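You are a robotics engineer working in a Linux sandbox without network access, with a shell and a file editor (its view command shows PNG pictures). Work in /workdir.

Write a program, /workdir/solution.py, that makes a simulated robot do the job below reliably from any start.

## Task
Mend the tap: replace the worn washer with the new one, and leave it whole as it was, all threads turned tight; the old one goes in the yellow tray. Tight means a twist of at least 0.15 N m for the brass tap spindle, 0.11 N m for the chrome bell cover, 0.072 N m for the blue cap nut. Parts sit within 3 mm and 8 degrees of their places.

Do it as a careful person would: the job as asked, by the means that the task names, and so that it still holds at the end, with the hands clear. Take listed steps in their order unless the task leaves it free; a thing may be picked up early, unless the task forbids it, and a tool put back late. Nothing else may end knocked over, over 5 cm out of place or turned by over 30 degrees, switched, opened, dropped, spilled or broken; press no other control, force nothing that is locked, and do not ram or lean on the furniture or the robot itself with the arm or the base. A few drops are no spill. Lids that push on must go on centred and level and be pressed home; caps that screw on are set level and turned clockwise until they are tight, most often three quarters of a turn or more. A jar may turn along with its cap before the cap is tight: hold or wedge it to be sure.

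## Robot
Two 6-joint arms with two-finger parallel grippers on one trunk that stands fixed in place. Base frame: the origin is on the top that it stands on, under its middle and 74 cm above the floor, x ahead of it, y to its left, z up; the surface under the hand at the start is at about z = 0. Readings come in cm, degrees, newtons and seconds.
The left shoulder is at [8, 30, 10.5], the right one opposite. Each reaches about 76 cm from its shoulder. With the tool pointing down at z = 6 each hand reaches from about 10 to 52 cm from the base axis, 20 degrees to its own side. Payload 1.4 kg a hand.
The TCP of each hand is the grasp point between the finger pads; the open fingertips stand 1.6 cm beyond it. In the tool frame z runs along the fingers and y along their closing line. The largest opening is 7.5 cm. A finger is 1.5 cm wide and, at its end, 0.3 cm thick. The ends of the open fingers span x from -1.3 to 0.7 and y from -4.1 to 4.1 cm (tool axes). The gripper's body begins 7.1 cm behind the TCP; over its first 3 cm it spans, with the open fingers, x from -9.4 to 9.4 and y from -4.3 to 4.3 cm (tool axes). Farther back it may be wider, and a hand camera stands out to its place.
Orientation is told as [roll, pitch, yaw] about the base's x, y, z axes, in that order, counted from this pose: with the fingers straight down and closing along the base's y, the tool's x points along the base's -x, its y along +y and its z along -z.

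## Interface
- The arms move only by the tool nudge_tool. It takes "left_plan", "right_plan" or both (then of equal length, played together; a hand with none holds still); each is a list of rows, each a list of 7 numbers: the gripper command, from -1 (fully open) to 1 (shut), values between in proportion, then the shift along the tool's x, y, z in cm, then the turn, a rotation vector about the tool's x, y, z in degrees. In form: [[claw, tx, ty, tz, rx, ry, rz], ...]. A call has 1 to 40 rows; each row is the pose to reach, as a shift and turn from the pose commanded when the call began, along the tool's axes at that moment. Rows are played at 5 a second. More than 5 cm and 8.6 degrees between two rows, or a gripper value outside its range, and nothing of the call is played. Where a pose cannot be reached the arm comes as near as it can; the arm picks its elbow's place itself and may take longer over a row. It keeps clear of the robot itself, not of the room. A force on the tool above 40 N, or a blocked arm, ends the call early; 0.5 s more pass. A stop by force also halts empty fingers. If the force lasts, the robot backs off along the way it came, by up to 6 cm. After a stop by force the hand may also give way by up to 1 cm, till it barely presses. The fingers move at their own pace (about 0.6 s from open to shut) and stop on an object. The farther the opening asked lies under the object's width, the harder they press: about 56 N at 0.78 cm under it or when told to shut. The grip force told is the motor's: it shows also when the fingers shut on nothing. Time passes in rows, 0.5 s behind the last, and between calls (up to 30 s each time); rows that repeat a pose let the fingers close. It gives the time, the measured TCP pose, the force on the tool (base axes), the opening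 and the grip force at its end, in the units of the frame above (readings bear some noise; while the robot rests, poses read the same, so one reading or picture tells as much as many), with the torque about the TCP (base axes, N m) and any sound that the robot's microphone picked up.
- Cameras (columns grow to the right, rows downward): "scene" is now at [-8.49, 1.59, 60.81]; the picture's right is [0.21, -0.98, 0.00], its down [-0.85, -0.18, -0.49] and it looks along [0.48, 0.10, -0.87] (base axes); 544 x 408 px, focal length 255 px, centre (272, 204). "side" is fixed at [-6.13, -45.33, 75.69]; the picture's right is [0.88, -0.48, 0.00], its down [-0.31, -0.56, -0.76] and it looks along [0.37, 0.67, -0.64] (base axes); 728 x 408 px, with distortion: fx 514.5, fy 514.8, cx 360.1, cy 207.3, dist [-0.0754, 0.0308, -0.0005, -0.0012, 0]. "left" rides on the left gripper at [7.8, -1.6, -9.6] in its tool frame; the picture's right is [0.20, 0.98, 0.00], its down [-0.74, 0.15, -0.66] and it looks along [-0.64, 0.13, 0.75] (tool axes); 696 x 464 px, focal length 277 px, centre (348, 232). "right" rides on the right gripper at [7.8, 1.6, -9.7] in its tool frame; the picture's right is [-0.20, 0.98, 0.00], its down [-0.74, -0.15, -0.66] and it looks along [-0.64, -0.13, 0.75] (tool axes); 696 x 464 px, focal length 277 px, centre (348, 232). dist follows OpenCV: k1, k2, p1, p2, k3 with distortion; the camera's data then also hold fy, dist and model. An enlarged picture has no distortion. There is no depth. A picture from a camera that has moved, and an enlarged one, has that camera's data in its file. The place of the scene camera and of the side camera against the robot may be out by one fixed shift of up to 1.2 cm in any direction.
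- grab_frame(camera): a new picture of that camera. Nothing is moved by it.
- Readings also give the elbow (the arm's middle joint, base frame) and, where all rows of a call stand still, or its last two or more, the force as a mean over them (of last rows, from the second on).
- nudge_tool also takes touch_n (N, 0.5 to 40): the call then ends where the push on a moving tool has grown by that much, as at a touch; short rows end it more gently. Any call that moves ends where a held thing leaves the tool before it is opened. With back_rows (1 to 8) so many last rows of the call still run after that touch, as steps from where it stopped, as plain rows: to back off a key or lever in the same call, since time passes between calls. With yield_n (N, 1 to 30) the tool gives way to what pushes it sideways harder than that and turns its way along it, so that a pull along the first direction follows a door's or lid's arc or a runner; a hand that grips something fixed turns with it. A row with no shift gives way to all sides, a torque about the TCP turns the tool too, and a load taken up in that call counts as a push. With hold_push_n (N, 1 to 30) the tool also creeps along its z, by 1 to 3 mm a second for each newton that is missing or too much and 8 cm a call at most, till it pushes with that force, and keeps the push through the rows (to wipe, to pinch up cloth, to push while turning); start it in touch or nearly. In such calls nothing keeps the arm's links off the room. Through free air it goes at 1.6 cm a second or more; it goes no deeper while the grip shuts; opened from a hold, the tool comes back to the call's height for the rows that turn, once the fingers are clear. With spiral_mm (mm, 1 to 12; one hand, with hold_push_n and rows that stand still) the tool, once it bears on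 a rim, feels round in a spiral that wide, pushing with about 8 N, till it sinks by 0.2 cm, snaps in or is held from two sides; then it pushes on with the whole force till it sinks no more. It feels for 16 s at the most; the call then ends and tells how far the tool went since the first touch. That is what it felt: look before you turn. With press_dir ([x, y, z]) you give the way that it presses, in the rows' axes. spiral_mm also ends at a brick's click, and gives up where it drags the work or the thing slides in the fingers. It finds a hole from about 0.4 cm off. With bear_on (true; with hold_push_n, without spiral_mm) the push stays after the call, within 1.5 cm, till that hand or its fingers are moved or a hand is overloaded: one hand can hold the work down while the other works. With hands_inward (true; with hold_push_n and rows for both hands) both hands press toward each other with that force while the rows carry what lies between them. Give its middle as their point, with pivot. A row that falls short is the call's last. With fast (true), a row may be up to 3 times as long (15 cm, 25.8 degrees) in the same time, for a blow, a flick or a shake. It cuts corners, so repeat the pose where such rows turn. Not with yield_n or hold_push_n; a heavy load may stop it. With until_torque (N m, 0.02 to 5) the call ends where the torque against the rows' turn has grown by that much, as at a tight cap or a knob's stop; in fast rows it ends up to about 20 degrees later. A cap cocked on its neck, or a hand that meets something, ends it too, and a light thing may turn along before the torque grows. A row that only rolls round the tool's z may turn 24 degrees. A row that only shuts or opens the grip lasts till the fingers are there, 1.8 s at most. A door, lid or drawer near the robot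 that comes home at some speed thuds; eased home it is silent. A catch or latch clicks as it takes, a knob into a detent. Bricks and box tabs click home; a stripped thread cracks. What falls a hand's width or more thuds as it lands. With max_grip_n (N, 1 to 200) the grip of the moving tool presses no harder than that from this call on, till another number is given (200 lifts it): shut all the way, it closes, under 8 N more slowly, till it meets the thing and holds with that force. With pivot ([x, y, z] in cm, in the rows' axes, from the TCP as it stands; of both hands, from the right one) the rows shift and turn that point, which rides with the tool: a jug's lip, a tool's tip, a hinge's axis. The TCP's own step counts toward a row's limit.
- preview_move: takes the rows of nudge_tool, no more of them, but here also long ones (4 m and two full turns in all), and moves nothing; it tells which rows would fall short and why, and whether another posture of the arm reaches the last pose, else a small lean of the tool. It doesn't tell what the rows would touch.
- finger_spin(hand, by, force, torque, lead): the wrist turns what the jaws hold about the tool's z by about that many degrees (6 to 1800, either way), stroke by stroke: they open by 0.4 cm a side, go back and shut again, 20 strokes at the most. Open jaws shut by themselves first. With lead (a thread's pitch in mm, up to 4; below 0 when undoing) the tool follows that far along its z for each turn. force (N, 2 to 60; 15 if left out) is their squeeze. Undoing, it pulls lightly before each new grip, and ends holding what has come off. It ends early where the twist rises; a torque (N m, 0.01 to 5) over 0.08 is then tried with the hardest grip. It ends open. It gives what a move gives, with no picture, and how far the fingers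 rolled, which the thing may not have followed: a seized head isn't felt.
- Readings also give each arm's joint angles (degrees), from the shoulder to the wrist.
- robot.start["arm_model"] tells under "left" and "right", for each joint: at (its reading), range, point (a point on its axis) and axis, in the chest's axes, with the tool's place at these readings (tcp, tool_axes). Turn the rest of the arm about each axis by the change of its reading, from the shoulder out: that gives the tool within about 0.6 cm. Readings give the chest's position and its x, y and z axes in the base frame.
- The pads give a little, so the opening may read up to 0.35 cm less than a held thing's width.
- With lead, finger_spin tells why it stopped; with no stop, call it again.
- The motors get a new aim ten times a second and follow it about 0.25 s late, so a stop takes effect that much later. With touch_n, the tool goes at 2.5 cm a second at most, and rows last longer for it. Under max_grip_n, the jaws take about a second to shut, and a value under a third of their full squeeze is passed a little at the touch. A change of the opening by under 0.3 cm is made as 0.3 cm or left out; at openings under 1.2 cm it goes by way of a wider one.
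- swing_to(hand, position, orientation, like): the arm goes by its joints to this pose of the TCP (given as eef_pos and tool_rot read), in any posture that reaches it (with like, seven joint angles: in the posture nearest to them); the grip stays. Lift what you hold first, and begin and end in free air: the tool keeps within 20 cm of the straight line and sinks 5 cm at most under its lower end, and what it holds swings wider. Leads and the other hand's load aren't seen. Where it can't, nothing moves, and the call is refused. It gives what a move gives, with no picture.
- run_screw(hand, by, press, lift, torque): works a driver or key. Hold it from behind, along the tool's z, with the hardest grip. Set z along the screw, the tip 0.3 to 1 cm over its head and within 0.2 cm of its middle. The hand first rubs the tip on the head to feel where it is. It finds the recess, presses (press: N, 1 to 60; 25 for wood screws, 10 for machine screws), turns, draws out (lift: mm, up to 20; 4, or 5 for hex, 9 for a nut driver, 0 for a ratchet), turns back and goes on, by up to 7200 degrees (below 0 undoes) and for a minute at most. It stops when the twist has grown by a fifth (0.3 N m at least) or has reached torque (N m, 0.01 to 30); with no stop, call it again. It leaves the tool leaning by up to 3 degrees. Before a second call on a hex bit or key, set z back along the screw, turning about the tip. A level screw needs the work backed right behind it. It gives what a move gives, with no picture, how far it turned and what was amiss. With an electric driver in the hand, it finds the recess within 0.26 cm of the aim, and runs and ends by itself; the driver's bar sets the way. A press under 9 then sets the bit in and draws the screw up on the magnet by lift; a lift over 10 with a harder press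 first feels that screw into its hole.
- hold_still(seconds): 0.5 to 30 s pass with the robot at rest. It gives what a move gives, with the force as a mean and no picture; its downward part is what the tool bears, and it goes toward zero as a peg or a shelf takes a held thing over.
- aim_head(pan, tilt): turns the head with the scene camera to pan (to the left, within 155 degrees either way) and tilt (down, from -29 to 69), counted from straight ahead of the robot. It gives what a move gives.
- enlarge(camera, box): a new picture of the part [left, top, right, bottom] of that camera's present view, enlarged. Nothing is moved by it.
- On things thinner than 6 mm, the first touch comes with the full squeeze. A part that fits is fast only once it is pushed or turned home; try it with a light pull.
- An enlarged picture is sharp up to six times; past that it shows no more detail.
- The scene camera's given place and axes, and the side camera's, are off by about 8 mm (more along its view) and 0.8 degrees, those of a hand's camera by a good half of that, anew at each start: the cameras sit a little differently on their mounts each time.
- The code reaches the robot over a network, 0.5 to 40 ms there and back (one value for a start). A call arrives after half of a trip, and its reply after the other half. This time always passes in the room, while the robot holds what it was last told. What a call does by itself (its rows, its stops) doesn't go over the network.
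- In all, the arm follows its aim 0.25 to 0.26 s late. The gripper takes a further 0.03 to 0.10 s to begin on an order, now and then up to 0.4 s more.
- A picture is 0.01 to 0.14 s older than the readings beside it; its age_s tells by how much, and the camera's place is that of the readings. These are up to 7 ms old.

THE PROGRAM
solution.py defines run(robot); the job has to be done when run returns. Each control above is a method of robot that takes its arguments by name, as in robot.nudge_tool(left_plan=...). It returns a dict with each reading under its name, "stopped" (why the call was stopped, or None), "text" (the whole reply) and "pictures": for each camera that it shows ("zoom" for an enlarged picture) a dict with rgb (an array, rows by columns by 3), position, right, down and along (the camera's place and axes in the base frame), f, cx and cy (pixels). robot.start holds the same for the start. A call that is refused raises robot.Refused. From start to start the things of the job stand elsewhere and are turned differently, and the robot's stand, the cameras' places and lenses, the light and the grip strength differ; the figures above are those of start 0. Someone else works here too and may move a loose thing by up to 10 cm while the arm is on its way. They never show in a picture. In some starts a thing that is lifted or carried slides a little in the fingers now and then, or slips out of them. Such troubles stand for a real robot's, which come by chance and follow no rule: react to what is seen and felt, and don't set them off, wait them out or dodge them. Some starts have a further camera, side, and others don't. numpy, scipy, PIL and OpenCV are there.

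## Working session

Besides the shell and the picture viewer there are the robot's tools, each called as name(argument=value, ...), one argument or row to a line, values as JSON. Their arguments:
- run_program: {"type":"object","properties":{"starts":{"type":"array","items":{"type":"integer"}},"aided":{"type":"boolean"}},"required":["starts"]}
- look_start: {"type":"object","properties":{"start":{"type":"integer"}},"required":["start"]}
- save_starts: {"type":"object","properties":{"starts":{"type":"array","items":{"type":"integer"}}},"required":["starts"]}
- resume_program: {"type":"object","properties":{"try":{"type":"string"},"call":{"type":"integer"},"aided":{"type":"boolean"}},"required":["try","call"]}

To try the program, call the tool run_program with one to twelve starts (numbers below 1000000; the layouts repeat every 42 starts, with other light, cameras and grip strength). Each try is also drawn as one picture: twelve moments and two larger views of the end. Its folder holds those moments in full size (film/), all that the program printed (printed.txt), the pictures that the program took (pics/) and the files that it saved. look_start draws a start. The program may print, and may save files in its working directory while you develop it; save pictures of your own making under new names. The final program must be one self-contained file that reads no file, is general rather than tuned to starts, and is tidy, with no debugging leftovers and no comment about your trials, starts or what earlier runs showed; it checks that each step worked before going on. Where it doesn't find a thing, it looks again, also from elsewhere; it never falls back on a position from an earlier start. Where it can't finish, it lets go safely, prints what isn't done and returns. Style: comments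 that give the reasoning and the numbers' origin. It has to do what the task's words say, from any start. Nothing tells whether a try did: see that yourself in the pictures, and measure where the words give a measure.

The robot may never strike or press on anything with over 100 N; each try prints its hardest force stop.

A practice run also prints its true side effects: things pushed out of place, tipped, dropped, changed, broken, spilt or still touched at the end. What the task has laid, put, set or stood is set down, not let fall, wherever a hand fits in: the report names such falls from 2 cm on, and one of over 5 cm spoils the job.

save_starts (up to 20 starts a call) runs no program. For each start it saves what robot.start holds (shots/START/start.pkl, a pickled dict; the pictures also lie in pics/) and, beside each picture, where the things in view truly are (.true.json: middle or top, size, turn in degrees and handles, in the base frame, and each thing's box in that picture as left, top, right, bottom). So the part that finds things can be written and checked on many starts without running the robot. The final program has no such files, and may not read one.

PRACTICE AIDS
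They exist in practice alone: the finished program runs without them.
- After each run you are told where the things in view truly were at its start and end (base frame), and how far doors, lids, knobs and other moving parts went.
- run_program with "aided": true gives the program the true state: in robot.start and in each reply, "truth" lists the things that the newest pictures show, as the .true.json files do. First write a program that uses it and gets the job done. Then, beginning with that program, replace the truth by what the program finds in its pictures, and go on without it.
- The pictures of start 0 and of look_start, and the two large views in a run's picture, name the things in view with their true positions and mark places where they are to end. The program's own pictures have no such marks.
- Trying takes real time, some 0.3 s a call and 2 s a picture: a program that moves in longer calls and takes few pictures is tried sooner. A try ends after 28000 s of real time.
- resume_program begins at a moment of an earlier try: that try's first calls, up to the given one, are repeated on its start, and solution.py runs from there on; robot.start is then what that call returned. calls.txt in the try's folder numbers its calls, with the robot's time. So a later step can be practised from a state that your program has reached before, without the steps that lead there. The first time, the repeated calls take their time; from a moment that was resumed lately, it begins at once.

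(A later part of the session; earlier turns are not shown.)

```bash
cd /workdir; cat src/e_world.py
```

```text
# ------------------------------------------------------------------------------------------- world

@dataclass(eq=False)
class Part:
    """Heights are those of the part's underside above the table, but for the grips."""
    name: str
    shape: Shape
    colour: str
    seat: float            # on the whole tap
    grip: float            # where the pads hold it, above its underside
    width: float           # between the pads there
    opening: float         # of the fingers that come for it
    tilts: tuple = ()      # at which it rests on its side or its head
    waist: float = 0       # where the pads take it when it lies so
    period: float = 0      # turn after which it looks the same; 0 for a round part
    ledges: tuple = ()     # where it may catch on its way onto the tap
    mouth: float = 0       # where its thread starts
    pitch: float = 0
    tight: float = 0
    on_tap: object = None  # its pose in the tap's frame, while it is on there
    pose: object = None    # its pose while it stands or lies loose
    near: object = None    # where to look first when neither is known
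    misses: tuple = ()     # poses in which a close look did not show it

    def lose(self, near):
        self.near, self.on_tap, self.pose = near, None, None

    def rests(self, eye, spot, floor):
        """The poses in which it may rest at that height, if the eye sees its middle in line with spot."""
        standing = [upright(yaw=turn) for turn in self.turns(6)]
        lying = [upright(yaw=yaw) @ frame(R=rot([0, tilt, 0])) for tilt in self.tilts
                 for yaw in range(0, 360, 24 if tilt < 180 else 360)]
        for T in standing + lying:
            middle = apply(T, self.shape.middle)
            height = floor + middle[2] - apply(T, self.shape.cloud)[:, 2].min()
            yield frame(spot + (eye - spot) * (height - spot[2]) / (eye - spot)[2] - middle) @ T

    def settled(self, pose):
        """The rest into which it tips, about its lowest point, when it is let go in that pose."""
        points, by = apply(pose, self.shape.cloud), min(np.subtract((0, *self.tilts), tilt_of(pose)), key=abs)
        return tipped(pose, points[np.argmin(points[:, 2])], by, slope_of(pose))

    def ruled_out(self, pose):
        return sum(np.linalg.norm((pose - T)[:3, 3]) < 2 and lies(T) == lies(pose) for T in self.misses) > 1

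    def doubt(self, pose, shift):
        """The frame and the sigmas for fitting it near a resting pose."""
        about = upright(apply(pose, self.shape.middle), slope_of(pose))
        if lies(pose):
            return about, [shift, shift, 0.3, 20 if self.period else 0.01, 3, 12]
        tilt = 0.7 + 0.5 * abs(wrap(tilt_of(pose), 180))
        return about, [shift, shift, 0.3, tilt, tilt, 10 if self.period else 0.01]

    def grip_yaw(self, pose, wanted):
        """The hand's yaw nearest to the wanted one that meets two flats, or goes between the arms."""
        return wanted + wrap(yaw_of(pose) + self.period / 2 - wanted, self.period) if self.period else wanted

    def turns(self, count):
        return self.period * (np.arange(count) - count // 2) / count if self.period else [0.0]


WORK = np.array([30.0, 10.0, 0.0])  # the middle of the table that the left arm reaches
PLATE, TRAY = (14.0, 12.5), (12.0, 10.0)
FROM_AFAR = [2, 2, 1, 0.4, 0.4, 6]  # how far the scene camera may be out, in shifts and turns


class World:
    """What is known of the things, and the ways to find out. Places are in the arm's calibrated frame."""

    def __init__(self, robot):
        self.robot, self.arm = robot, Arm(robot)
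        self.cap = Part('cap nut', CAP, 'blue', 13.3, 0.9, 2.0, 3.6, (90, 180), 0.75,
                        mouth=13.79, pitch=0.08, tight=0.072)
        self.handle = Part('handle', HANDLE, 'chrome', 12.1, 0.75, 2.6, 5.0, period=90, ledges=(14.0, 12.95))
        self.bell = Part('bell cover', BELL, 'chrome', 6.2, 1.25, 4.3, 6.0, (90, 112, 180), 1.7,
                         ledges=(9.3, 8.4, 7.4), mouth=6.66, pitch=0.15, tight=0.11)
        self.spindle = Part('spindle', SPINDLE, 'brass', 6.4, 1.6, 2.37, 4.2, (99,), 5.0,
                            period=60, ledges=(9.0,), mouth=7.02, pitch=0.15, tight=0.15)
        self.worn, self.new = (Part(name, shape, colour, 5.6, 2.65, 0.6, 2.6, (102,), 2.4, ledges=(7.0,))
                               for name, shape, colour in (('worn washer', WORN, 'dark'), ('new washer', NEW, 'red')))
        self.parts = [self.cap, self.handle, self.bell, self.spindle, self.worn, self.new]
        for part in self.parts[:-1]:
            part.on_tap = frame(part.seat * Z)
        self.tap = self.tray = self.leaflet = self.rims = None
        self.square = 0.0  # the yaw of the spindle's square on the tap
        self.held = self.hold = self.span = None  # a part, its pose in the tool's frame, and its width there
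        self.goal, self.failed = self.arm.pose(), []  # where the hand last went, and where something then went wrong
        self.told_mount = inverse(self.arm.read()) @ camera_pose(robot.start['pictures']['left'])
        self.mount, self.scene_error = self.told_mount, np.eye(4)
        self.gains = {'scene': View(robot.start['pictures']['scene']).balance(WORK, 18), 'left': 1.0}

    def stack(self, but=None):
        return alone(HOLDER) + [(p.shape, p.on_tap) for p in self.parts if p.on_tap is not None and p is not but]

    def top(self, but=None):
        return max(T[2, 3] + shape.height for shape, T in self.stack(but))

    def axis(self, height):
        return apply(self.tap, height * Z)

    def carried(self):
        return self.arm.pose() @ self.hold

    def foot(self):
        return apply(inverse(self.tap), self.carried()[:3, 3])[2]

    def things(self, but=None):
        """(shape, pose) of all that is known, apart from one part, or from the 'tap' with all on it."""
        found = [(p.shape, p.pose) for p in self.parts if p.pose is not None and p is not but]
        if self.tap is not None and but != 'tap':
            found += [(shape, self.tap @ T) for shape, T in self.stack(but)]
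        if self.leaflet is not None:
            found.append((LEAFLET, self.leaflet))
        if self.held not in (None, but):
            found.append((self.held.shape, self.carried()))
        return found

    def clearance(self, tool, opening, part):
        """How near the hand would come to the other things, and its body to the rims and the robot.

        The table counts as 1.5 cm lower than it is, since its height is felt.
        """
        body = apply(tool, BODY)
        hand = np.vstack([body] + [apply(T, shape.cloud) for shape, T in self.arm.hand(tool, opening)[:2]])
        others = cKDTree(np.vstack([apply(T, shape.cloud) for shape, T in self.things(part)]))
        rims = np.inf if self.rims is None else self.rims.query(body)[0].min()
        bases, mast = self.arm.radius(np.abs(body)).min() - 8.5, np.linalg.norm(body[:, :2], axis=1).min() - 7
        return min(others.query(hand)[0].min(), rims, bases, mast, body[:, 0].min() - 1, body[:, 2].min() + 1.5)

    def underside(self, tool):
        """The height of the lowest point of the hand and what it holds."""
        load = [apply(self.hold, self.held.shape.cloud)] if self.held else []
        return apply(tool, np.vstack([PAD, BODY, *load]))[:, 2].min()

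    def travel(self, goal, opening=None):
        """Up, across at a height that clears the tap and the parts by 2 cm, and down."""
        arm, loose = self.arm, [p.pose[2, 3] + p.shape.height for p in self.parts if p.pose is not None]
        clear = max(self.top(), SPINDLE.height, *loose) + 2.1

        def high(T):
            return arm.reachable(raised(T, max(0.0, clear - self.underside(T))))
        self.goal = goal
        arm.move(*map(high, arm.sweep(high(arm.aim()), high(goal))), arm.reachable(goal), opening=opening)

    # Pictures.

    def view(self, camera, picture, whole=None):
        arm = self.arm
        if camera == 'scene':
            view = View(picture, self.gains[camera], self.scene_error @ camera_pose(picture), arm.links())
        else:
            tool = arm.corrected(camera_pose(picture) @ inverse(self.told_mount))
            view = View(picture, self.gains[camera], tool @ self.mount, arm.hand(tool, arm.width()))
        view.camera, view.whole = camera, whole or view
        return view

    def look(self, camera='left'):
        return self.view(camera, self.robot.grab_frame(camera=camera)['pictures'][camera])

    def closer(self, view, point, half):
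        reply = self.robot.enlarge(camera=view.camera, box=view.whole.box(point, half))
        return self.view(view.camera, reply['pictures']['zoom'], view.whole)

    def overviews(self, near, cameras=('scene', 'left')):
        """Views of the table round a place: from where the arm is, then from others, so that it hides other parts."""
        arm = self.arm
        for turn in (None, 40, -35, 0, 75, -70):
            if turn is not None:
                bearing = np.clip(arm.bearing(near) + turn, -80, 75)
                self.travel(hand_at(arm.base + 22 * heading(bearing) + 18 * Z, bearing - 0.6 * turn, 10))
            for camera in cameras:
                view = self.look(camera)
                yield self.closer(view, near, 36) if camera == 'scene' else view

    # The tap.

    def find_tap(self):
        """Looks for the green plate, and tries the tap on it all four ways round."""
        for view in self.overviews(WORK):
            for _, plate in find_oblongs(view, 'green', PLATE, WORK, 32):
                close = self.closer(view, plate[:3, 3] + 6 * Z, 12)
                guess = best(Guess(self.stack(), plate @ upright(yaw=turn), plate, FROM_AFAR, self.things('tap'))
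                             .search([close], 40, 2) for turn in (0, 90, 180, 270))
                log('find_tap', guess, [close])  #D
                if guess.quality > 0.6:
                    self.tap = upright(guess.pose[:3, 3] * [1, 1, 0], yaw_of(guess.pose))
                    return
        raise GiveUp('the tap is nowhere to be seen')

    def align_scene(self):
        """Corrects the scene camera's pose, so that it shows the tap where the hand camera does."""
        for view in self.overviews(self.axis(0), ['scene']):
            close = self.closer(view, self.axis(6), 12)
            guess = Guess(self.stack(), self.tap, self.tap, FROM_AFAR).search([close], 70)
            log('scene', guess, [close])  #D
            if guess.quality > 0.6:
                error = self.tap @ inverse(guess.pose)
                self.scene_error = error @ self.scene_error
                self.leaflet = None if self.leaflet is None else error @ self.leaflet
                return
        raise TapMoved('the scene camera does not show the tap')

    def see_tap(self, height):
        """Refits the tap. Gives the views: the whole picture, and a close one of that height."""
        wide, first = self.look(), upright(self.tap[:3, 3], yaw_of(self.tap))
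        guess = Guess(self.stack(), first, frame(self.axis(8)), [1.5, 1.5, 0.3, 0.5, 0.5, 5], self.things('tap'))
        if guess.search([wide], 25).quality < 0.4:
            log('tap lost', guess, [wide])  #D
            raise TapMoved('the tap is not where it was')
        views = [wide, self.closer(wide, apply(guess.pose, height * Z), 3.5)]
        self.tap = guess.fit(views, (6, 4, 3)).pose
        log('tap', guess, views)  #D
        return views

    def survey(self):
        """Calibrates the hand camera's mount and the joints' offsets from four views of the tap."""
        arm, seen = self.arm, []
        for back, height, turn in ((6, 18.5, 0), (2, 18, -50), (2, 18, 50), (7, 15, 0)):
            bearing = arm.bearing(self.axis(0))
            self.travel(hand_at(self.axis(height) - back * heading(bearing), bearing + turn, 26), 7.5)
            view = self.look()
            if not seen:
                self.gains['left'] = self.gains['left'] * view.balance(self.axis(0), 13)
                view, tips = self.view('left', view.picture), self.closer(view, apply(arm.pose(), 0.5 * Z), 3.4)
            guess = best(Guess(self.stack(), self.tap @ upright(yaw=turn), arm.pose(), [1.2] * 3 + [4] * 3)
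                         .search([view], 70, 4) for turn in ([0] if seen else [0, 90, 180, 270]))
            log('survey', guess, [view])  #D
            if guess.quality < 0.45:
                raise TapMoved('the hand camera does not show the tap')
            seen.append((view, arm.joints(arm.read()), inverse(guess.pose) @ view.pose))
            self.tap = upright(apply(guess.pose, 10 * Z) * [1, 1, 0], yaw_of(guess.pose))
        self.find_fingers([view for view, _, _ in seen] + [tips])

        def misfit(x):  # a view is good to 0.1 cm and 0.35 degrees; the offsets are a few degrees
            tap = upright([x[6], x[7], 0], x[8])
            return np.concatenate([gap(arm.chain.tool(q + x[:6]), tap @ camera @ inverse(self.mount))
                                   / ([0.1] * 3 + [0.35] * 3) for _, q, camera in seen] + [x[:6] / 2.5])
        found = least_squares(misfit, np.r_[np.zeros(6), self.axis(0)[:2], yaw_of(self.tap)], loss='soft_l1', f_scale=2)
        note('offsets', found.x, 'cost', found.cost)  #D
        if found.cost > 40:
            raise TapMoved('the views of the tap do not agree')
        arm.offsets, self.tap = found.x[:6], upright([*found.x[6:8], 0], found.x[8])

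    def find_fingers(self, views):
        """The fingers, 7.5 cm apart, tell where the camera sits on the hand. Its depth is the least sure."""
        views = [View(v.picture, self.gains['left'], self.told_mount, alone(ROOTS)) for v in views]
        fingers, ray = self.arm.hand(np.eye(4), self.arm.width())[:2], unit(PAD - self.told_mount[:3, 3])
        guess = best(Guess(fingers, frame(depth * ray), self.told_mount, [0.35] * 3 + [0.3] * 3)
                     .search(views[k:] + views[:k], 20, 1) for depth in (-1, -0.5, 0, 0.5, 1) for k in (0, 1))
        log('fingers', guess, views)  #D
        if guess.quality < 0.6:
            raise Mishap('the hand camera does not show the fingertips')
        self.mount = inverse(guess.pose) @ self.told_mount

    # The parts.

    def see_on_tap(self, part, heights, askew=False):
        """Where on the tap the part is, near one of these heights, in the tap's frame; None if it isn't seen."""
        views = self.see_tap(np.mean(heights) + min(part.shape.height / 2 + 1.5, 2.5) - 1)
        play, tilt = (0.3, 8) if askew else (0.12, 1.5) if part in (self.new, self.worn) else (0.04, 0.5)
        yaw = 0.0 if part.on_tap is None else yaw_of(part.on_tap)
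        starts = [(alone(part.shape), self.tap @ upright(z * Z, yaw + turn), frame(self.axis(z)),
                   [play, play, 0.3, tilt, tilt, 10 if part.period else 0.01], self.things(part))
                  for z in heights for turn in part.turns(3)]
        guess = best([Guess(*start).fit(views, (12, 8, 5, 3)) for start in starts]
                     + [Guess(*start).search(order, 20) for start in starts for order in (views, views[::-1])])
        log('on tap', guess, views, part)  #D
        return inverse(self.tap) @ guess.pose if guess.quality > 0.4 else None

    def see_square(self, view):
        """Finds the turn of the spindle's square. Brass against brass, its edges score 0.7 when met, else 0.45."""
        close, yaws = self.closer(view, self.axis(12.8), 1.5), np.arange(0, 90, 1.5)
        poses = [self.tap @ upright(self.spindle.seat * Z, yaw) for yaw in yaws]
        scores = [Samples(close, alone(SQUARE), T, self.things(), 3).contrast(T, 8) for T in poses]
        self.square = yaws[np.argmax(scores)]
        note('square', self.square, max(scores), np.median(scores))  #D

    def see_held(self, views=None):
        """Refits the held part. It is taken to have slid only if that fits clearly better."""
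        part, pose = self.held, self.carried()
        if views is None:
            wide = self.look()
            views = [wide, self.closer(wide, apply(pose, part.shape.middle), 4.5)]
        tool = views[0].pose @ inverse(self.mount)
        about, spin = upright(apply(tool, PAD), yaw_of(tool)), 8 if part.period else 0.01

        def attempt(tip, sigma, span):
            start = about @ frame(R=rot([0, tip, 0])) @ inverse(about) @ tool @ self.hold
            return Guess(alone(part.shape), start, about, sigma, self.things(part)).search(views, span)
        guess = attempt(0, [0.4, 0.12, 0.4, 1.0, 1.5, spin], 15)
        if guess.quality < 0.75:
            slid = best(attempt(tip, [0.8, 0.12, 0.8, 2.0, 8.0, spin], 25) for tip in (-15, 0, 15))
            note('slid?', guess.quality, slid.quality, slid.x)  #D
            guess = slid if slid.quality > guess.quality + 0.12 else guess
        log('held', guess, views, part)  #D
        if guess.quality > 0.35:
            self.hold = inverse(tool) @ guess.pose

    def see_loose(self, part):
        """Refits a loose part with the hand camera, and tells how far it was off. Its size tells its distance."""
        before, others, middle = part.pose, self.things(part), part.shape.middle
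        turns = (0, -12, 12, -24, 24) if part.period or lies(before) else (0,)
        propped = [raised(tipped(before, apply(before, middle), 18, toward), 0.8) for toward in range(0, 360, 45)]

        def guesses(poses, shift):
            return [Guess(alone(part.shape), T, *part.doubt(T, shift), others) for T in poses]

        def refit(rough):
            ray = unit(apply(rough, middle) - wide.pose[:3, 3])
            poses = [frame(depth * span / 75 * ray) @ rough for depth in (0, -1, 1, -2, 2)]
            T = best(g.fit(views, (12, 8, 5, 3, 3)) for g in guesses(poses, 0.6)).pose
            return best(g.fit(views, (12, 8, 5, 3, 3)) for g in guesses([turned(T, apply(T, middle), by) for by in turns], 0.6))
        for span in (45, 110):
            wide = self.look()
            rough = guesses([before], span / 30)[0].search([wide], span).pose
            views = [wide, self.closer(wide, apply(rough, middle), 4.5)]
            guess = best(refit(g.search(views[::-1], 50).pose) for g in guesses([rough, before], 0.6))
            if guess.quality < 0.55:  # it may be propped up on a rim or on the plate's edge
                ranked = sorted((g.search([wide], span) for g in guesses(propped, span / 30)), key=lambda g: -g.quality)
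                other = best(refit(g.pose) for g in ranked[:3])
                guess = other if other.quality > guess.quality + 0.1 else guess
            log('loose', guess, views, part)  #D
            if guess.quality > 0.45:
                part.pose = guess.pose
                if part is self.cap and not lies(part.pose) and self.shows_bore(views[1]) != inverted(part.pose):
                    part.pose = tipped(part.pose, apply(part.pose, middle), 180, 0)
                return np.linalg.norm(apply(part.pose, middle) - apply(before, middle))
        part.misses += (before,)
        part.lose(before[:3, 3])
        raise Mishap(f'the {part.name} is not where it was')

    def shows_bore(self, view):
        """On its head the cap nut has much the same outline. But its bore is a third as bright as its face."""
        face = apply(self.cap.pose, CAP.middle) + lathe(*[(r, 0.8) for r in np.linspace(0.05, 0.6, 12)])
        darkest, usual = np.percentile(view.colours(view.project(face))[..., 2], [10, 75])
        note('bore', darkest / usual)  #D
        return darkest < 0.52 * usual

    def find(self, part):
        """Searches the table for a part: what stands out there is enlarged and tried in each way it can rest."""
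        near, others = (self.arm.base + [22, 0, 0] if part.near is None else part.near) * [1, 1, 0], self.things(part)
        for view in self.overviews(near):
            for spot, floor in self.suspects(view, part, near):
                close = self.closer(view, spot, 8)
                guess = best(Guess(alone(part.shape), T, *part.doubt(T, 1.5), others).search([close], 60, 2)
                             for T in part.rests(view.pose[:3, 3], spot, floor))
                shown = close.shows(apply(guess.pose, part.shape.cloud), others).mean()  # a sliver would fit anything
                log('find', guess, [close], part)  #D
                if guess.quality > 0.55 and shown > 0.7 and not part.ruled_out(guess.pose):
                    part.pose = guess.pose
                    return
        raise GiveUp(f'the {part.name} is nowhere to be seen')

    def suspects(self, view, part, near):
        """What stands out in the part's colour, on the table, a tray or the plate, in reach: (spot, height of the ground)."""
        points, rgb, ground, odd = oddities(view, near, 30, self.things(part))
        like = likeness(rgb, part.colour)
        if part.colour == 'chrome':
            like = 1 - np.max([likeness(rgb, colour) for colour in ('green', 'yellow', 'blue', 'red')], axis=0)
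        elif part.colour == 'dark':  # on a dark ground its stem shows better
            like = np.maximum(like, likeness(rgb, 'brass'))
        on_plate = np.all(np.abs(apply(inverse(self.tap), points)[..., :2]) < np.divide(PLATE, 2), axis=2)
        plain = np.max([on_plate] + [likeness(ground, colour) for colour in ('table', 'grey', 'yellow')], axis=0)
        score = cv2.GaussianBlur((np.minimum(odd, 60) * like).astype(np.float32), (0, 0), part.shape.size)
        # The arms' base plates are 7 by 20 cm.
        robot = np.all(np.abs(np.abs(points) - self.arm.base)[..., :2] < [5, 11.5], axis=2) | (np.linalg.norm(points, axis=2) < 8)
        inside = (self.arm.radius(points) < 63) & ~robot
        score = (score * (plain > 0.3) * inside - 4) * np.exp(-np.linalg.norm(points - near, axis=2) / 20)
        log_view('suspects', view, part, near, self.things(part), [(points[p][:2], round(float(score[p]), 1)) for p in summits(score, 21, 5)])  #D
        # The plate is 1.35 high, and the trays' floors 0.45.
        floor = np.where(on_plate, 1.35, np.where(likeness(ground, 'table') > 0.5, 0.0, 0.45))
        return [(points[p], floor[p]) for p in summits(score, 21, 5)]

    # Places to put things.

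    def find_tray(self):
        for view in self.overviews(WORK + [0, -15, 0]):
            for score, tray in find_oblongs(view, 'yellow', TRAY, WORK + [0, -15, 0], 30):
                note('tray', score, tray[:3, 3], yaw_of(tray))  #D
                if score > 0.6:
                    self.tray = tray
                    return
        raise GiveUp('the yellow tray is nowhere to be seen')

    def find_leaflet(self):
        """It is only to be kept clear of. It faces the robot from somewhere beyond the tap."""
        view = self.look('scene')
        starts = [upright(self.axis(0) + far * heading(yaw), yaw) for far in (14, 22, 30) for yaw in range(-50, 51, 10)]
        guess = best(Guess(alone(LEAFLET), T, T, [8, 8, 1, 0.7, 1, 5], self.things()).search([view], 40) for T in starts)
        log('leaflet', guess, [view])  #D
        self.leaflet = guess.pose if guess.quality > 0.45 else None

    def free_spots(self):
        """Lists of places on the bare table, nearest to the tap first: for each view the roomy ones, then tighter ones."""
        tap, bare = self.axis(0), False
        for view in self.overviews(tap, ['scene']):
            points, rgb, shown = view.from_above(tap, 40, 0, 0.4, self.things())
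            bare = bare | (shown & (likeness(cv2.medianBlur(rgb, 3), 'table') > 0.5))
            self.rims = cKDTree(points[~bare] + 1.8 * Z)  # whatever else is there is taken to be as high as a tray
            room = 0.4 * cv2.distanceTransform(np.pad(bare, 1).astype(np.uint8), cv2.DIST_L2, 5)[1:-1, 1:-1]
            # Room to spare: from any rim, the reach's ends, the robot's stand, its mast, the tap and the other parts.
            apart = [(0, 16), (tap, 14)] + [(p.pose[:3, 3], 8) for p in self.parts if p.pose is not None]
            spare = np.min([room - 5, 13 - np.abs(self.arm.radius(points) - 34), points[..., 0] - 10]
                           + [np.linalg.norm(points - place, axis=2) - least for place, least in apart], axis=0)
            log_map('spots', rgb, bare, spare > 0)  #D
            points, spare = points[::4, ::4], spare[::4, ::4]
            for chosen in (spare > 0, (spare > -2.5) & (spare <= 0)):
                yield sorted(points[chosen], key=lambda p: np.linalg.norm(p - tap))
```

```bash
cd /workdir; sed -n 1,290p src/f_job.py
```

```text
# --------------------------------------------------------------------------------------------- job

SWING = 60  # strokes go from this far on one side of the arm's plane to as far on the other
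# Offsets tried in turn where a part catches: along the hand camera's view, where it is least sure, and
# across it. A fit takes in about 0.1 either way.
PECKS = [(0, 0), (-0.13, 0), (0.13, 0), (-0.26, 0), (0.26, 0), (-0.1, 0.12), (-0.1, -0.12), (0.1, 0.12), (0.1, -0.12),
         (-0.4, 0), (0.4, 0)]


class Job(World):
    """The handling. Each step goes on from whatever is known, so it can be tried again after a mishap."""

    def steps(self):
        off = [self.cap, self.handle, self.bell, self.spindle]
        return ([('look the things over', self.prepare, ())]
                + [(f'take off the {p.name}', self.put_aside, (p,)) for p in off]
                + [('put the worn washer in the yellow tray', self.discard, (self.worn,))]
                + [(f'fit the {p.name}', self.fit, (p,)) for p in [self.new] + off[::-1]]
                + [('take the hand away', self.withdraw, ())])

    def persist(self, step, arguments):
        mishap = None
        for _ in range(8):
            try:
                if mishap:
                    self.recover(mishap)
                return step(*arguments)
            except Mishap as error:
                mishap = error
                print(f'Trying again: {mishap}.')
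                mark(self, 'mishap', error)  #D
        raise GiveUp(mishap)

    def recover(self, mishap):
        """Gets the hand into free air, with its part if that is still in the fingers and comes along."""
        arm = self.arm
        self.failed.append(self.goal)
        if self.held and not (self.grips() and self.follows_pull()):
            self.held.lose(self.carried()[:3, 3])
            self.held = None
        if not self.held:
            arm.grip(max(arm.opening, min(arm.width() + 1.5, 7.5)))
        try:
            self.travel(raised(arm.aim(), max(17 - apply(arm.aim(), PAD)[2], 0)))
        finally:
            arm.trim()
        if isinstance(mishap, TapMoved):
            self.find_tap()

    def prepare(self):
        if self.tap is None:
            self.find_tap()
            self.find_leaflet()
            # The right hand isn't needed, and may stand near the yellow tray: 14 cm to the right it is clear.
            self.robot.nudge_tool(right_plan=[[-1, k, -3.5 * k, 0, 0, 0, 0] for k in (1, 2, 3, 4)])
        self.survey()
        self.align_scene()
        self.find_tray()
        self.find(self.new)
        check(self, self.new)  #D

    def withdraw(self):
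        arm = self.arm
        self.travel(hand_at(arm.base + 26 * heading(20) + 19 * Z, 20, 10), 7.5)

    # Gripping and setting down.

    def grips(self):
        return abs(self.arm.width() - self.span) < min(0.5, self.span / 2)

    def slant(self):
        """The lean that the fingers have when the held part is upright."""
        return np.degrees(np.arctan2(-self.hold[0, 2], -self.hold[2, 2]))

    def carrying(self, place, yaw):
        """The hand's pose, with that yaw, that has the held part upright at place."""
        T = inverse(self.hold)
        return upright(place, yaw - yaw_of(T)) @ T

    def lean_for(self, part):
        """The least lean at which the wrist can do all that the part needs on the tap, with 2 degrees to spare."""
        bearing, low, high = self.arm.bearing(self.axis(0)), part.seat + part.grip, self.top(part) + 1.3 + part.grip
        needs = [(self.axis(z), bearing + turn) for z, turn in ((low + 1.3, -64), (low + 1.3, 64), (high, -46), (high, 46))]
        if part is self.worn:
            needs.append((self.tray_spot() + (part.grip + 1) * Z, self.arm.bearing(self.tray_spot())))
        for lean in range(10, 38, 2):
            if self.arm.reaches(*(hand_at(point, yaw, lean) for point, yaw in needs)):
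                break
        return lean + 2

    def shut(self, part, width=None):
        """Grips the part. One that lies may be met at any of its widths."""
        self.arm.grip(0.0, max_grip_n=25)
        self.span = self.arm.width()
        note('closed', part.name, self.span)  #D
        if self.span < 0.3 or abs(self.span - (width or self.span)) > 0.5:
            raise Mishap(f'the fingers missed the {part.name}')

    def grasp(self, part, tool, pose):
        """Comes down round the part from where the hand is, and grips it. Gives its pose in the hand."""
        arm = self.arm
        arm.move(arm.reachable(raised(tool, apply(arm.aim(), PAD)[2] - apply(tool, PAD)[2])), raised(tool, 0.8), step=2.5)
        arm.settle(tool, step=1.0)
        hold = inverse(arm.pose()) @ pose
        self.shut(part, None if lies(pose) else part.width)
        # The fingers draw it to their middle, and its axis in line with the pads.
        axis = hold[:3, 2]
        nip = apply(hold, apply(inverse(hold), PAD) * Z)
        return frame(nip * [1, 0, 1], rot(np.degrees(np.cross(axis, axis * [1, 0, 1])))) @ frame(-nip) @ hold

    def take(self, part):
        """Gets the part into the hand from wherever it is."""
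        if part.on_tap is None and part.pose is None:
            self.seek(part)
        if part.on_tap is None:
            self.pick_up(part)
        else:
            self.take_off(part)
        if not self.grips():
            raise Mishap(f'the {part.name} has slipped')

    def fetch(self, part):
        """Takes the part till it is held as the tap needs it. After a mishap it may have shifted, so it starts afresh."""
        for _ in range(5):
            if self.held:
                self.put_down()
            self.take(part)
            if abs(self.slant()) < 50:
                self.see_held()
                check(self, part)  #D
                if self.holds_well():
                    return
        raise Mishap(f'the {part.name} does not sit well in the fingers')

    def holds_well(self):
        part = self.held
        off = apply(inverse(self.hold), PAD) - part.grip * Z
        note('hold', off, self.slant(), self.lean_for(part))  #D
        return np.linalg.norm(off) < 0.7 and -4 < self.slant() - self.lean_for(part) < 14

    def seek(self, part):
        """Finds a lost part. If it was lost at the tap, it may be on there: in place, or loose and askew."""
        if part.near is not None and np.linalg.norm((part.near - self.axis(0))[:2]) < 11:
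            self.go_over_tap(part)
            T = self.see_on_tap(part, [part.seat, *part.ledges] + [part.mouth] * bool(part.pitch), askew=True)
            if T is not None and tilt_of(T) < 4 and np.hypot(*T[:2, 3]) < 0.3 and T[2, 3] < max(part.seat, part.mouth) + 0.3:
                part.on_tap = upright(T[2, 3] * Z, yaw_of(T))
            elif T is not None:
                part.pose = self.tap @ T
        if part.on_tap is None and part.pose is None:
            self.find(part)

    def go_over_tap(self, part):
        bearing = self.arm.bearing(self.axis(0))
        height = max(self.top(), part.seat + part.shape.height, 10.2) + 1.8
        self.travel(hand_at(self.axis(height) - 2 * heading(bearing), bearing, self.lean_for(part)), part.opening)

    def take_off(self, part):
        arm = self.arm
        self.go_over_tap(part)
        T = self.see_on_tap(part, [part.on_tap[2, 3]])
        if T is None:
            part.lose(self.axis(0))
            raise Mishap(f'the {part.name} is not seen on the tap')
        part.on_tap = upright(T[2, 3] * Z, yaw_of(T))
        bearing, lean, pose = arm.bearing(self.axis(0)), self.lean_for(part), self.tap @ part.on_tap
        yaw = part.grip_yaw(pose, bearing - SWING + part.period / 2 if part.pitch else bearing)
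        hold = self.grasp(part, hand_at(apply(pose, part.grip * Z), yaw, lean), pose)
        if part.pitch:
            hold = self.unscrew(part, lean)
        part.on_tap, self.held, self.hold = None, part, hold
        arm.rise(self.top() + 0.8 - self.foot(), 1.5)
        arm.move(turned(arm.aim(), self.axis(0), wrap(bearing - yaw_of(arm.aim()))))

    def failed_before(self, tool):
        return any(np.linalg.norm(gap(tool, T) / [4, 4, 40, 12, 12, 12]) < 1 for T in self.failed)

    def approach(self, part, lean):
        """The hand's pose for gripping a loose part: from the side that leaves the most room, or another after a miss."""
        arm, pose = self.arm, part.pose
        centre = apply(pose, (part.waist if lies(pose) and part.waist else part.grip) * Z)
        if lies(pose):  # the fingers turn it into line if they come a little askew
            ways = [(slope_of(pose) + end + turn, lean)
                    for turn in (0, 18, -18) for lean in (10, -10, 25, -25, 38, -38) for end in (0, 180)]
        else:
            leans = (34, -34, lean) if inverted(pose) else (lean, -15, 38, -38)  # leaning far, it can be laid over
            ways = [(part.grip_yaw(pose, arm.bearing(centre) + turn), lean)
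                    for lean in leans for turn in (0, 30, -30, 60, -60, 90, -90)]
        choices = []
        for tool in (hand_at(centre, *way) for way in ways):
            if arm.reaches(tool, raised(tool, 3)):
                room = min(1.5, *(self.clearance(raised(tool, up), part.opening, part) for up in (0, 2, 4)))
                choices += [(room - self.failed_before(tool), tool)] * bool(room > 0)
        if not choices:
            raise GiveUp(f'the {part.name} is out of reach')
        return max(choices, key=lambda choice: choice[0])[1]

    def pick_up(self, part):
        """Looks from just above the part, again if it was far off, and takes it."""
        arm, lean = self.arm, self.lean_for(part)
        tool = self.approach(part, lean)
        for _ in range(3):
            above = apply(part.pose, part.shape.cloud)[:, 2].max() + 2.5 - apply(tool, PAD)[2]
            self.travel(frame(above * Z - heading(yaw_of(tool))) @ tool, part.opening)
            off, before = self.see_loose(part), tool
            tool = self.approach(part, lean)
            if off < 1.2 and np.linalg.norm(gap(tool, before)[3:]) < 20:
                break
        self.hold = self.grasp(part, tool, part.pose)
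        self.held, part.pose, part.misses = part, None, ()
        arm.rise(3, 1.5)

    def land(self, tool):
        """Lowers the hand to that pose, and on till the ground bears the part; then takes the push off.

        The joints' friction holds the hand up to 0.6 cm above its aim; 0.9 cm is the ground, pressed with some 5 N.
        """
        arm = self.arm
        arm.move(raised(tool, 0.8), step=2.0)
        arm.trim()
        for _ in range(8):
            arm.move(raised(arm.aim(), -0.55), step=0.3)
            if gap(arm.pose(), arm.aim())[2] > 0.9:
                note('landed', gap(arm.pose(), tool), gap(arm.pose(), arm.aim()))  #D
                if gap(arm.pose(), tool)[2] < 1.3:
                    return arm.move(raised(arm.pose(), -0.1))
                break
        raise Mishap(f'the {self.held.name} does not come to rest on the ground')

    def release(self, pose):
        """Leaves the held part at that pose, and draws the fingers off it."""
        arm, part = self.arm, self.held
        arm.grip(part.opening)
        self.held, part.pose = None, pose
        arm.rise(pose[2, 3] + part.shape.height + 2.0 - apply(arm.pose(), PAD)[2], 2.0)

    def resting(self, place, yaw, lean):
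        """The hand's pose, with the pads over place, in which the held part touches the ground there."""
        tool = hand_at(place, yaw, lean)
        return raised(tool, place[2] - apply(tool @ self.hold, self.held.shape.cloud)[:, 2].min())

    def standing(self, place, yaw):
        """The same with the part upright, or as nearly as the hand's body allows; the part then rights itself.

        At the table the fingers can lean by 36 degrees, and by 5 more for each cm of height.
        """
        most = 36 + 5 * apply(inverse(self.hold), PAD)[2]
        return self.resting(place, yaw, np.clip(self.slant(), -most, most))

    def site(self, poses):
        """A free place and a yaw at which the hand has room for poses(place, yaw), and to come back."""
        arm, part = self.arm, self.held
        turns = [side * turn for turn in (0, 60, 118, 30, 90, 104, 75, 130) for side in (1, -1)][1:]
        for k, places in enumerate(self.free_spots()):
            room = max(1.8 - 0.25 * k, 0.9)  # less and less is asked for
            for turn in turns:  # fingers that lean backward need the far ones
                for place in places:
                    yaw = arm.bearing(place) + turn
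                    if all(not self.failed_before(T) and self.clearance(T, part.opening + 1, part) > room
                           and arm.reaches(T, raised(T, 3)) for T in poses(place, yaw)):
                        note('site', part.name, place, turn, k)  #D
                        return place, yaw
        raise GiveUp(f'there is no room for the {part.name}')

    def set_down(self, place, yaw):
        part = self.held
        self.travel(raised(self.standing(place, yaw), 1.5))
        self.see_held()
        self.land(self.standing(place, yaw))
        note('stood', tilt_of(self.carried()), self.slant())  #D
        self.release(part.settled(self.carried()))
        if abs(self.slant()) < 40:  # else the hand camera looks past it
            self.see_loose(part)
        check(self, part)  #D

    def lean_grip(self):
        """Lays a part that is held on its side down, and grips it again with the fingers leaning toward its foot.

        Swung over to lean as far the other way, the hand then has it upright.
        """
        arm, part, side = self.arm, self.held, -np.sign(self.slant())

        def poses(place, yaw):
            laid = self.resting(place, yaw, np.clip(side * part.tilts[0] + self.slant(), -40, 40))
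            return laid, hand_at(apply(laid, PAD) + 0.15 * Z, yaw, side * 40)
        laid, leaning = poses(*self.site(poses))
        self.travel(raised(laid, 1.5))
        self.land(laid)
        pose, pad = part.settled(self.carried()), apply(arm.pose(), PAD)
        arm.grip(self.span + 0.7)  # the fingers stay round it, so that it can't roll away
```

```bash
cd /workdir; sed -n 290,540p src/f_job.py; cat src/z_debug.py
```

```text
        arm.grip(self.span + 0.7)  # the fingers stay round it, so that it can't roll away
        arm.move(*[frame(pad + 0.15 * Z - T[:3, :3] @ PAD, T[:3, :3]) for T in between(laid, leaning, 9, 7)])
        self.hold = inverse(arm.pose()) @ pose
        self.shut(part)
        arm.rise(3, 1.5)

    def put_down(self):
        """Stands the held part on the table."""
        for _ in range(2):
            if self.held.tilts and abs(self.slant()) > 64:
                self.lean_grip()
        self.set_down(*self.site(lambda place, yaw: [self.standing(place, yaw)]))

    def put_aside(self, part):
        if not self.held:
            self.take(part)
        self.put_down()

    def tray_spot(self):
        """1.5 cm to the arm's side of the yellow tray's middle, on its floor."""
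        return self.tray[:3, 3] + 0.4 * Z - 1.5 * heading(self.arm.bearing(self.tray[:3, 3]))

    def discard(self, part):
        """Sets the part down in the yellow tray; one that has fallen in there is set down anew."""
        self.fetch(part)
        bearing = self.arm.bearing(self.tray_spot())
        self.travel(self.carrying(self.tray_spot() + 7 * Z - 4 * heading(bearing), bearing))
        found = find_oblongs(self.look(), 'yellow', TRAY, self.tray[:3, 3], 16)
        note('tray', [(s, T[:3, 3] - self.tray[:3, 3]) for s, T in found])  #D
        if not found or found[0][0] < 0.4:
            self.find_tray()
            raise Mishap('the yellow tray is not where it was')
        self.tray = found[0][1]
        self.set_down(self.tray_spot(), bearing)
        if np.any(np.abs(apply(inverse(self.tray), part.pose[:3, 3])[:2]) > np.divide(TRAY, 2) - 1):
            raise Mishap(f'the {part.name} is not in the yellow tray')

    # Threads. The gripped part counts as on the tap, and its pose there follows the strokes.

    def swing(self):
        return wrap(yaw_of(self.arm.aim()) - self.arm.bearing(self.axis(0)))

    def arc(self, start, by, rise, step):
        n = max(1, int(np.ceil(abs(by) / step - 0.2)))
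        return [raised(turned(start, self.axis(0), by * k / n), rise * k / n) for k in range(1, n + 1)]

    def turn(self, part, by, step, **options):
        """Turns the gripped part along its thread; above 0 undoes. Tells whether the torque stopped it."""
        arm, before = self.arm, self.swing()
        rows = self.arc(arm.aim(), by, part.pitch * by / 360, step)
        stopped = arm.play(rows + rows[-1:], 0.0, fast=step > 8, **options)
        by = self.swing() - before
        part.on_tap = upright(part.pitch * by / 360 * Z, by) @ part.on_tap
        if not self.grips():
            raise Mishap(f'the fingers came off the {part.name}')
        return stopped

    def regrip(self, part, way, lean):
        """Lets go, and grips again as many of the hexagon's flats farther that way as the wrist allows."""
        arm = self.arm
        start = hand_at(self.axis(part.on_tap[2, 3] + part.grip), yaw_of(arm.aim()), lean)
        rows = [arm.aim()] * 2 + self.arc(start, way * 60 * ((SWING + 3 - way * self.swing()) // 60), 0, 20)
        arm.play(rows + rows[-1:] * 3, [part.opening - 0.4] * (len(rows) + 1) + [0.0] * 2, fast=True)

    def follows_pull(self):
        """Of a pull by 0.9 cm the arm's give swallows up to half. A part on its thread follows by 0.1 cm at most."""
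        arm, aim = self.arm, self.arm.aim()
        went = arm.rise(0.9)
        if 0.15 < went < 0.4:
            went += arm.rise(0.9)
        note('pull', went)  #D
        if went < 0.4:
            arm.move(aim)
        return went >= 0.4

    def unscrew(self, part, lean):
        """Strokes till the part comes away; gives its pose in the hand."""
        arm = self.arm
        while part.on_tap[2, 3] < part.mouth + 0.4:
            hold = inverse(arm.pose()) @ self.tap @ part.on_tap
            # It is pulled before the fingers let go, from a turn before the thread's end, and 0.05 for the view.
            if part.on_tap[2, 3] > part.mouth - part.pitch - 0.05 and self.follows_pull():
                note('off', part.name, part.on_tap[2, 3])  #D
                return hold
            if self.swing() > SWING / 2:
                self.regrip(part, -1, lean)
            self.turn(part, SWING - self.swing(), 20)
        raise Mishap(f'the {part.name} does not come off')

    def start_thread(self, part):
        """Presses the part on its thread with some 3 N and turns clockwise, till it holds against a pull."""
        arm = self.arm
        for k, aside in enumerate(PECKS):
            if k or not part.ledges:
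                self.align(part.mouth + 0.55, aside)
            arm.move(raised(arm.aim(), part.mouth - 0.45 - self.foot()), step=0.3)
            low = self.foot()  #D
            rows = self.arc(arm.aim(), -SWING - self.swing(), 0, 8)
            arm.play(rows + rows[-1:], until_torque=0.4)
            pose = inverse(self.tap) @ self.carried()
            note('TRY', 'thread', part.name, aside, low, self.foot())  #D
            if not self.follows_pull():
                self.held, part.on_tap = None, upright((part.mouth - part.pitch / 4) * Z, yaw_of(pose))
                return
        raise Mishap(f'the {part.name} does not take its thread')

    def screw_down(self, part):
        """Fast strokes, slow ones for the last turn or so, and short steps once the torque grows."""
        arm, lean, idle = self.arm, self.lean_for(part), []
        while part.on_tap[2, 3] > part.seat - 0.3:
            self.regrip(part, 1, lean)
            far = part.on_tap[2, 3] > part.seat + 1.1 * part.pitch
            stopped = self.turn(part, -SWING - self.swing(), 20 if far else 7, until_torque=0.5 if far else part.tight + 0.08)
            note('stroke', part.name, part.on_tap[2, 3], stopped, arm.twist(), arm.width(), gap(arm.pose(), arm.aim()))  #D
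            if not stopped:
                idle.append(arm.twist())
            elif self.tighten(part, lean, np.median(idle or [0.1])):
                return
        raise Mishap(f'the {part.name} does not get tight')

    def tighten(self, part, lean, idle):
        """The arm twists back after a stop, so the end is made in steps of 4 degrees (0.04 N m), let go under load.

        The reading has a noise of 0.04 N m, on top of the joints' friction: hence 80 % more than is asked, twice.
        """
        arm, goal = self.arm, idle + 1.8 * part.tight + 0.04
        arm.grip(0.0, max_grip_n=45)  # with 25 N the fingers would ride over the hexagon's corners
        for _ in range(16):
            if self.swing() < -SWING:
                self.regrip(part, 1, lean)
            self.turn(part, -4, 4)
            note('snug', part.name, self.swing(), arm.twist(), goal, arm.width())  #D
            if arm.twist() > goal:
                arm.grip(0.0)
                if arm.twist() > goal - 0.03:
                    return True
        return False

    # Putting parts on.

    def align(self, height, aside):
        """Brings the held part's underside onto the tap's axis at that height, by sight."""
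        arm, part = self.arm, self.held
        bearing = arm.bearing(self.axis(0))

        def goal():
            # The handle has to meet the square. The spindle is tight 3 degrees past a whole number of turns: set on
            # square to the tap, it leaves the handle standing as it did. The others get 100 degrees to take their thread.
            yaw = bearing + {self.spindle: SWING - 45, self.bell: SWING - 20, self.cap: SWING - 20}.get(part, 0)
            if part.period:
                wanted = yaw_of(self.tap) + (self.square if part is self.handle else 3)
                yaw += wrap(wanted - yaw_of(self.carrying(0 * Z, yaw) @ self.hold), 90)
            return self.carrying(self.axis(height) + rot(yaw * Z) @ [*aside, 0], yaw)
        for _ in range(2):
            arm.settle(goal())
            self.see_held(self.see_tap(height + 0.5))
            miss = (goal() @ self.hold - self.carried())[:2, 3]
            note('align', part.name, height, miss)  #D
            if np.linalg.norm(miss) < 0.05:
                return
        arm.settle(goal())

    def feel_past(self, ledge, aligned):
        """Lowers the held part past a ledge with some 4 N. Where it catches, scrubs, then tries a little aside."""
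        arm, part = self.arm, self.held
        for aside in PECKS:
            if not aligned:
                self.align(ledge + 0.35, aside)
            arm.move(raised(arm.aim(), ledge - 0.55 - self.foot()), step=0.3)
            note('TRY', part.name, ledge, aside, self.foot())  #D
            if self.foot() > ledge - 0.25:
                # The arm's give and the friction swallow about 0.25 cm of these strokes.
                aim, t = arm.aim(), np.radians(np.linspace(0, 360, 31))
                steps = np.c_[0.45 * np.sin(3 * t), 0.25 * np.sin(t), 0 * t] @ rot(yaw_of(aim) * Z).T
                arm.play([frame(step) @ aim for step in steps])
                note('TRY scrubbed', self.foot())  #D
            if self.foot() < ledge - 0.25:
                return
            aligned = False
            arm.rise(0.4)
        raise Mishap(f'the {part.name} does not go on')

    def fit(self, part):
        arm = self.arm
        self.fetch(part)
        bearing, above = arm.bearing(self.axis(0)), self.top() + 1.2
        self.travel(self.carrying(self.axis(above), bearing))
        views = self.see_tap(above - 0.5)
        self.see_held(views)
        if part is self.handle:
            self.see_square(views[0])
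        arm.move(arm.reachable(self.carrying(self.axis(above), bearing)))
        for k, ledge in enumerate(part.ledges):
            self.feel_past(ledge, k > 0)
        if part.pitch:
            self.start_thread(part)
            self.screw_down(part)
        else:
            arm.move(raised(arm.aim(), part.seat - 0.4 - self.foot()), step=0.3)
            note('seated', self.foot())  #D
            if self.foot() > part.seat + 0.5:
                raise Mishap(f'the {part.name} does not reach its seat')
            self.held, part.on_tap = None, upright(part.seat * Z, yaw_of(inverse(self.tap) @ self.carried()))
        arm.grip(part.opening)
        self.go_over_tap(part)
        T = self.see_on_tap(part, [part.seat])
        if T is None or abs(T[2, 3] - part.seat) > 0.25:
            raise Mishap(f'the {part.name} is not on its seat')
        part.on_tap = upright(part.seat * Z, yaw_of(T))
        check(self, part)  #D

    def let_go(self):
        """After a failure: lays down what the hand holds, and takes the hand away."""
        self.recover(None)
        if self.held:
            lean = self.slant() if abs(self.slant()) < 40 else 0
            tool = self.resting(*self.site(lambda place, yaw: [self.resting(place, yaw, lean)]), lean)
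            self.travel(raised(tool, 1.5))
            self.land(tool)
            self.release(self.carried())
        self.withdraw()


def run(robot):
    job = Job(robot)
    steps = job.steps()
    job, steps = debug_start(job, steps)  #D
    while steps:
        name, step, arguments = steps[0]
        try:
            mark(job, name)  #D
            job.persist(step, arguments)
        except GiveUp as reason:
            print(f'Giving up: {reason}. Not done: {"; ".join(name for name, _, _ in steps)}.')
            note('GAVE UP', reason)  #D
            break
        steps.pop(0)
    else:
        note('DONE')  #D
        print('The tap is mended.')
        return
    try:
        job.persist(job.let_go, ())
    except GiveUp as reason:
        print(f'The hand could not be taken clear: {reason}.')


import pickle, io, time, traceback
np.set_printoptions(precision=2, suppress=True, linewidth=220)
LOG, MARKS, NOW, COUNT, TRUTH, AXIS = [], [], [None], [0], {}, [None]
_FILE = open('out.txt', 'w')
SHAPES = dict(HOLDER=HOLDER, CAP=CAP, HANDLE=HANDLE, BELL=BELL, SPINDLE=SPINDLE, SQUARE=SQUARE, NEW=NEW, WORN=WORN, F0=FINGERS[0], F1=FINGERS[1], PALM=PALM, ROOTS=ROOTS, LINK=LINK, LEAFLET=LEAFLET)
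NAMES = {id(s): n for n, s in SHAPES.items()}
LONG = {'cap nut': 'blue cap nut', 'handle': 'chrome cross handle', 'bell cover': 'chrome bell cover', 'spindle': 'brass tap spindle', 'worn washer': 'worn washer', 'new washer': 'new washer'}
def now(): return NOW[0].arm.reply['time_s'] if NOW[0] else 0.0
def note(*a):
    line = ' '.join(str(x) for x in [f"{now():6.1f}", *[round(float(x), 2) if isinstance(x, (float, np.floating)) else x for x in a]])
    _FILE.write(line.replace('\n', ' ') + '\n'); _FILE.flush()
_MOVES = open('moves.txt', 'w')
def trace(arm, order, n):
    r = arm.reply; tail = r['text'][r['text'].find('left_elbow'):].split(']', 1)[-1].replace('\n', ' ')
    if 'short' in r['text']: note('SHORT', tail[:400])
    T = arm.pose()
    _MOVES.write(f"{r['time_s']} n{n} pad {apply(T, PAD)} yaw {yaw_of(T):.0f} gap {gap(arm.read(), order)} F {r['left_contact_force']} w {arm.width()} q {r['left_joint angles']} {tail[:300]}\n"); _MOVES.flush()
def named(group): return [(NAMES[id(s)], T) for s, T in group]
def log(tag, guess, views, part=None):
    note(tag, part.name if part else '', 'q', guess.quality, guess.x)
    LOG.append(dict(tag=tag, part=part.name if part else '', t=now(), views=[dict(n=v.picture.get('number'), pose=v.pose, gains=v.gains, screens=named(v.screens)) for v in views],
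                    group=named(guess.group), first=guess.first, about=guess.about, sigma=guess.sigma, others=named(guess.others), x=guess.x, q=guess.quality))
def log_view(tag, v, part, near, others, what):
    note(tag, part.name, v.camera, what)
    LOG.append(dict(tag=tag, part=part.name, t=now(), views=[dict(n=v.picture.get('number'), pose=v.pose, gains=v.gains, screens=named(v.screens))], near=near, others=named(others)))
def log_map(tag, rgb, a, b):
    im = np.clip(rgb, 0, 255).astype(np.uint8)[:, :, ::-1].copy(); im2 = im.copy(); im2[a == 0] //= 3; im2[b] = (0, 255, 0)
    cv2.imwrite(f'map_{tag}_{now():.0f}.png', np.hstack([im, im2]))
class Counted:
    def __init__(self, robot): self.r = robot; self.start = robot.start; self.Refused = robot.Refused; learn(robot.start)
    def __getattr__(self, name):
        def call(**k):
            reply = getattr(self.r, name)(**k); learn(reply)
            if name in ('grab_frame', 'enlarge'):
                for p in reply['pictures'].values(): p['number'] = COUNT[0]; COUNT[0] += 1
            if name == 'nudge_tool':
                if reply['stopped']: note('STOP', reply['stopped'][:120])
                for word in ('thud', 'crack', 'click'):
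                    if word in reply['text']: note('SOUND', word, reply['time_s'])
            return reply
        return call
def learn(r):
    for t in r.get('truth', []): TRUTH[t['name']] = t
    if AXIS[0] is None and 'blue cap nut' in TRUTH: AXIS[0] = apply(inverse(true_holder()), [*TRUTH['blue cap nut']['centre'][:2], 0])
def true_holder():
    t = TRUTH['tap in its holder']; return upright([*t['centre'][:2], 0], t['yaw'])
def check(job, part):
    t = TRUTH.get(LONG[part.name])
    if t is None or AXIS[0] is None: return
    mine = job.carried() if job.held is part else (part.pose if part.pose is not None else job.tap @ part.on_tap)
    rel = rot([0, 0, yaw_of(job.tap) - job.arm.bearing(mine[:3, 3])])
    a = rel @ apply(inverse(job.tap) @ mine, part.shape.middle); b = rel @ (apply(inverse(true_holder()), t['centre']) - AXIS[0])
    note('   CHECK', part.name, 'err', a - b, 'true', b, 'tilt', tilt_of(mine), t['tilt'], 'at', t['centre'], 'yaw', wrap(yaw_of(mine) - yaw_of(job.tap)), wrap(t['yaw'] - yaw_of(true_holder())))
class Pack(pickle.Pickler):
    def persistent_id(self, o): return NAMES.get(id(o)) if isinstance(o, Shape) else ('robot' if isinstance(o, Counted) else ('class:' + o.__name__ if isinstance(o, type) and o.__name__ in ('Job', 'Arm', 'Chain', 'Part', 'Mishap', 'TapMoved') else None))
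    def reducer_override(self, o):
        if type(o).__name__ in ('Job', 'Arm', 'Chain', 'Part'):
            return object.__new__, (type(o),), {k: v for k, v in vars(o).items() if k != 'reply'}
        return NotImplemented
STEP = [0]
def mark(job, name, error=None):
    if error is None: STEP[0] = [n for n, _, _ in job.steps()].index(name)
    note('MARK', len(MARKS), name, error or '')
    b = io.BytesIO(); Pack(b).dump((job, error))
    MARKS.append(dict(name=name, t=now(), step=STEP[0], state=b.getvalue(), axis=AXIS[0]))
    dump()
def dump(): pickle.dump(dict(log=LOG, marks=MARKS), open('log.pkl', 'wb'))
SAVED = None
_Job_init = Job.__init__
def _init(self, robot):
    if SAVED is None: _Job_init(self, robot)
    else: self.robot = robot
Job.__init__ = _init
_steps = Job.steps
Job.steps = lambda self: _steps(self) if hasattr(self, 'arm') else []
def debug_start(job, steps):
    if SAVED is not None:
        robot = job.robot
        u = pickle.Unpickler(io.BytesIO(SAVED['state']))
        u.persistent_load = lambda k: robot if k == 'robot' else globals()[k[6:]] if k.startswith('class:') else SHAPES[k]
        job, error = u.load(); job.arm.reply = robot.start; AXIS[0] = SAVED['axis']; NOW[0] = job
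        steps = job.steps()[SAVED['step']:]
        if error is not None:
            name, step, arguments = steps[0]; first = [error]
            def again(*a):
                if first: job.recover(first.pop())
                return step(*a)
            steps[0] = (name, again, arguments)
    NOW[0] = job
    return job, plan(job, steps)
def plan(job, steps): return steps
_run = run
def run(robot):
    t0 = time.process_time()
    try: _run(Counted(robot))
    except Exception:
        note('CRASH', traceback.format_exc()); print(traceback.format_exc()[-1500:])
    finally: note('cpu', time.process_time() - t0); dump()
```

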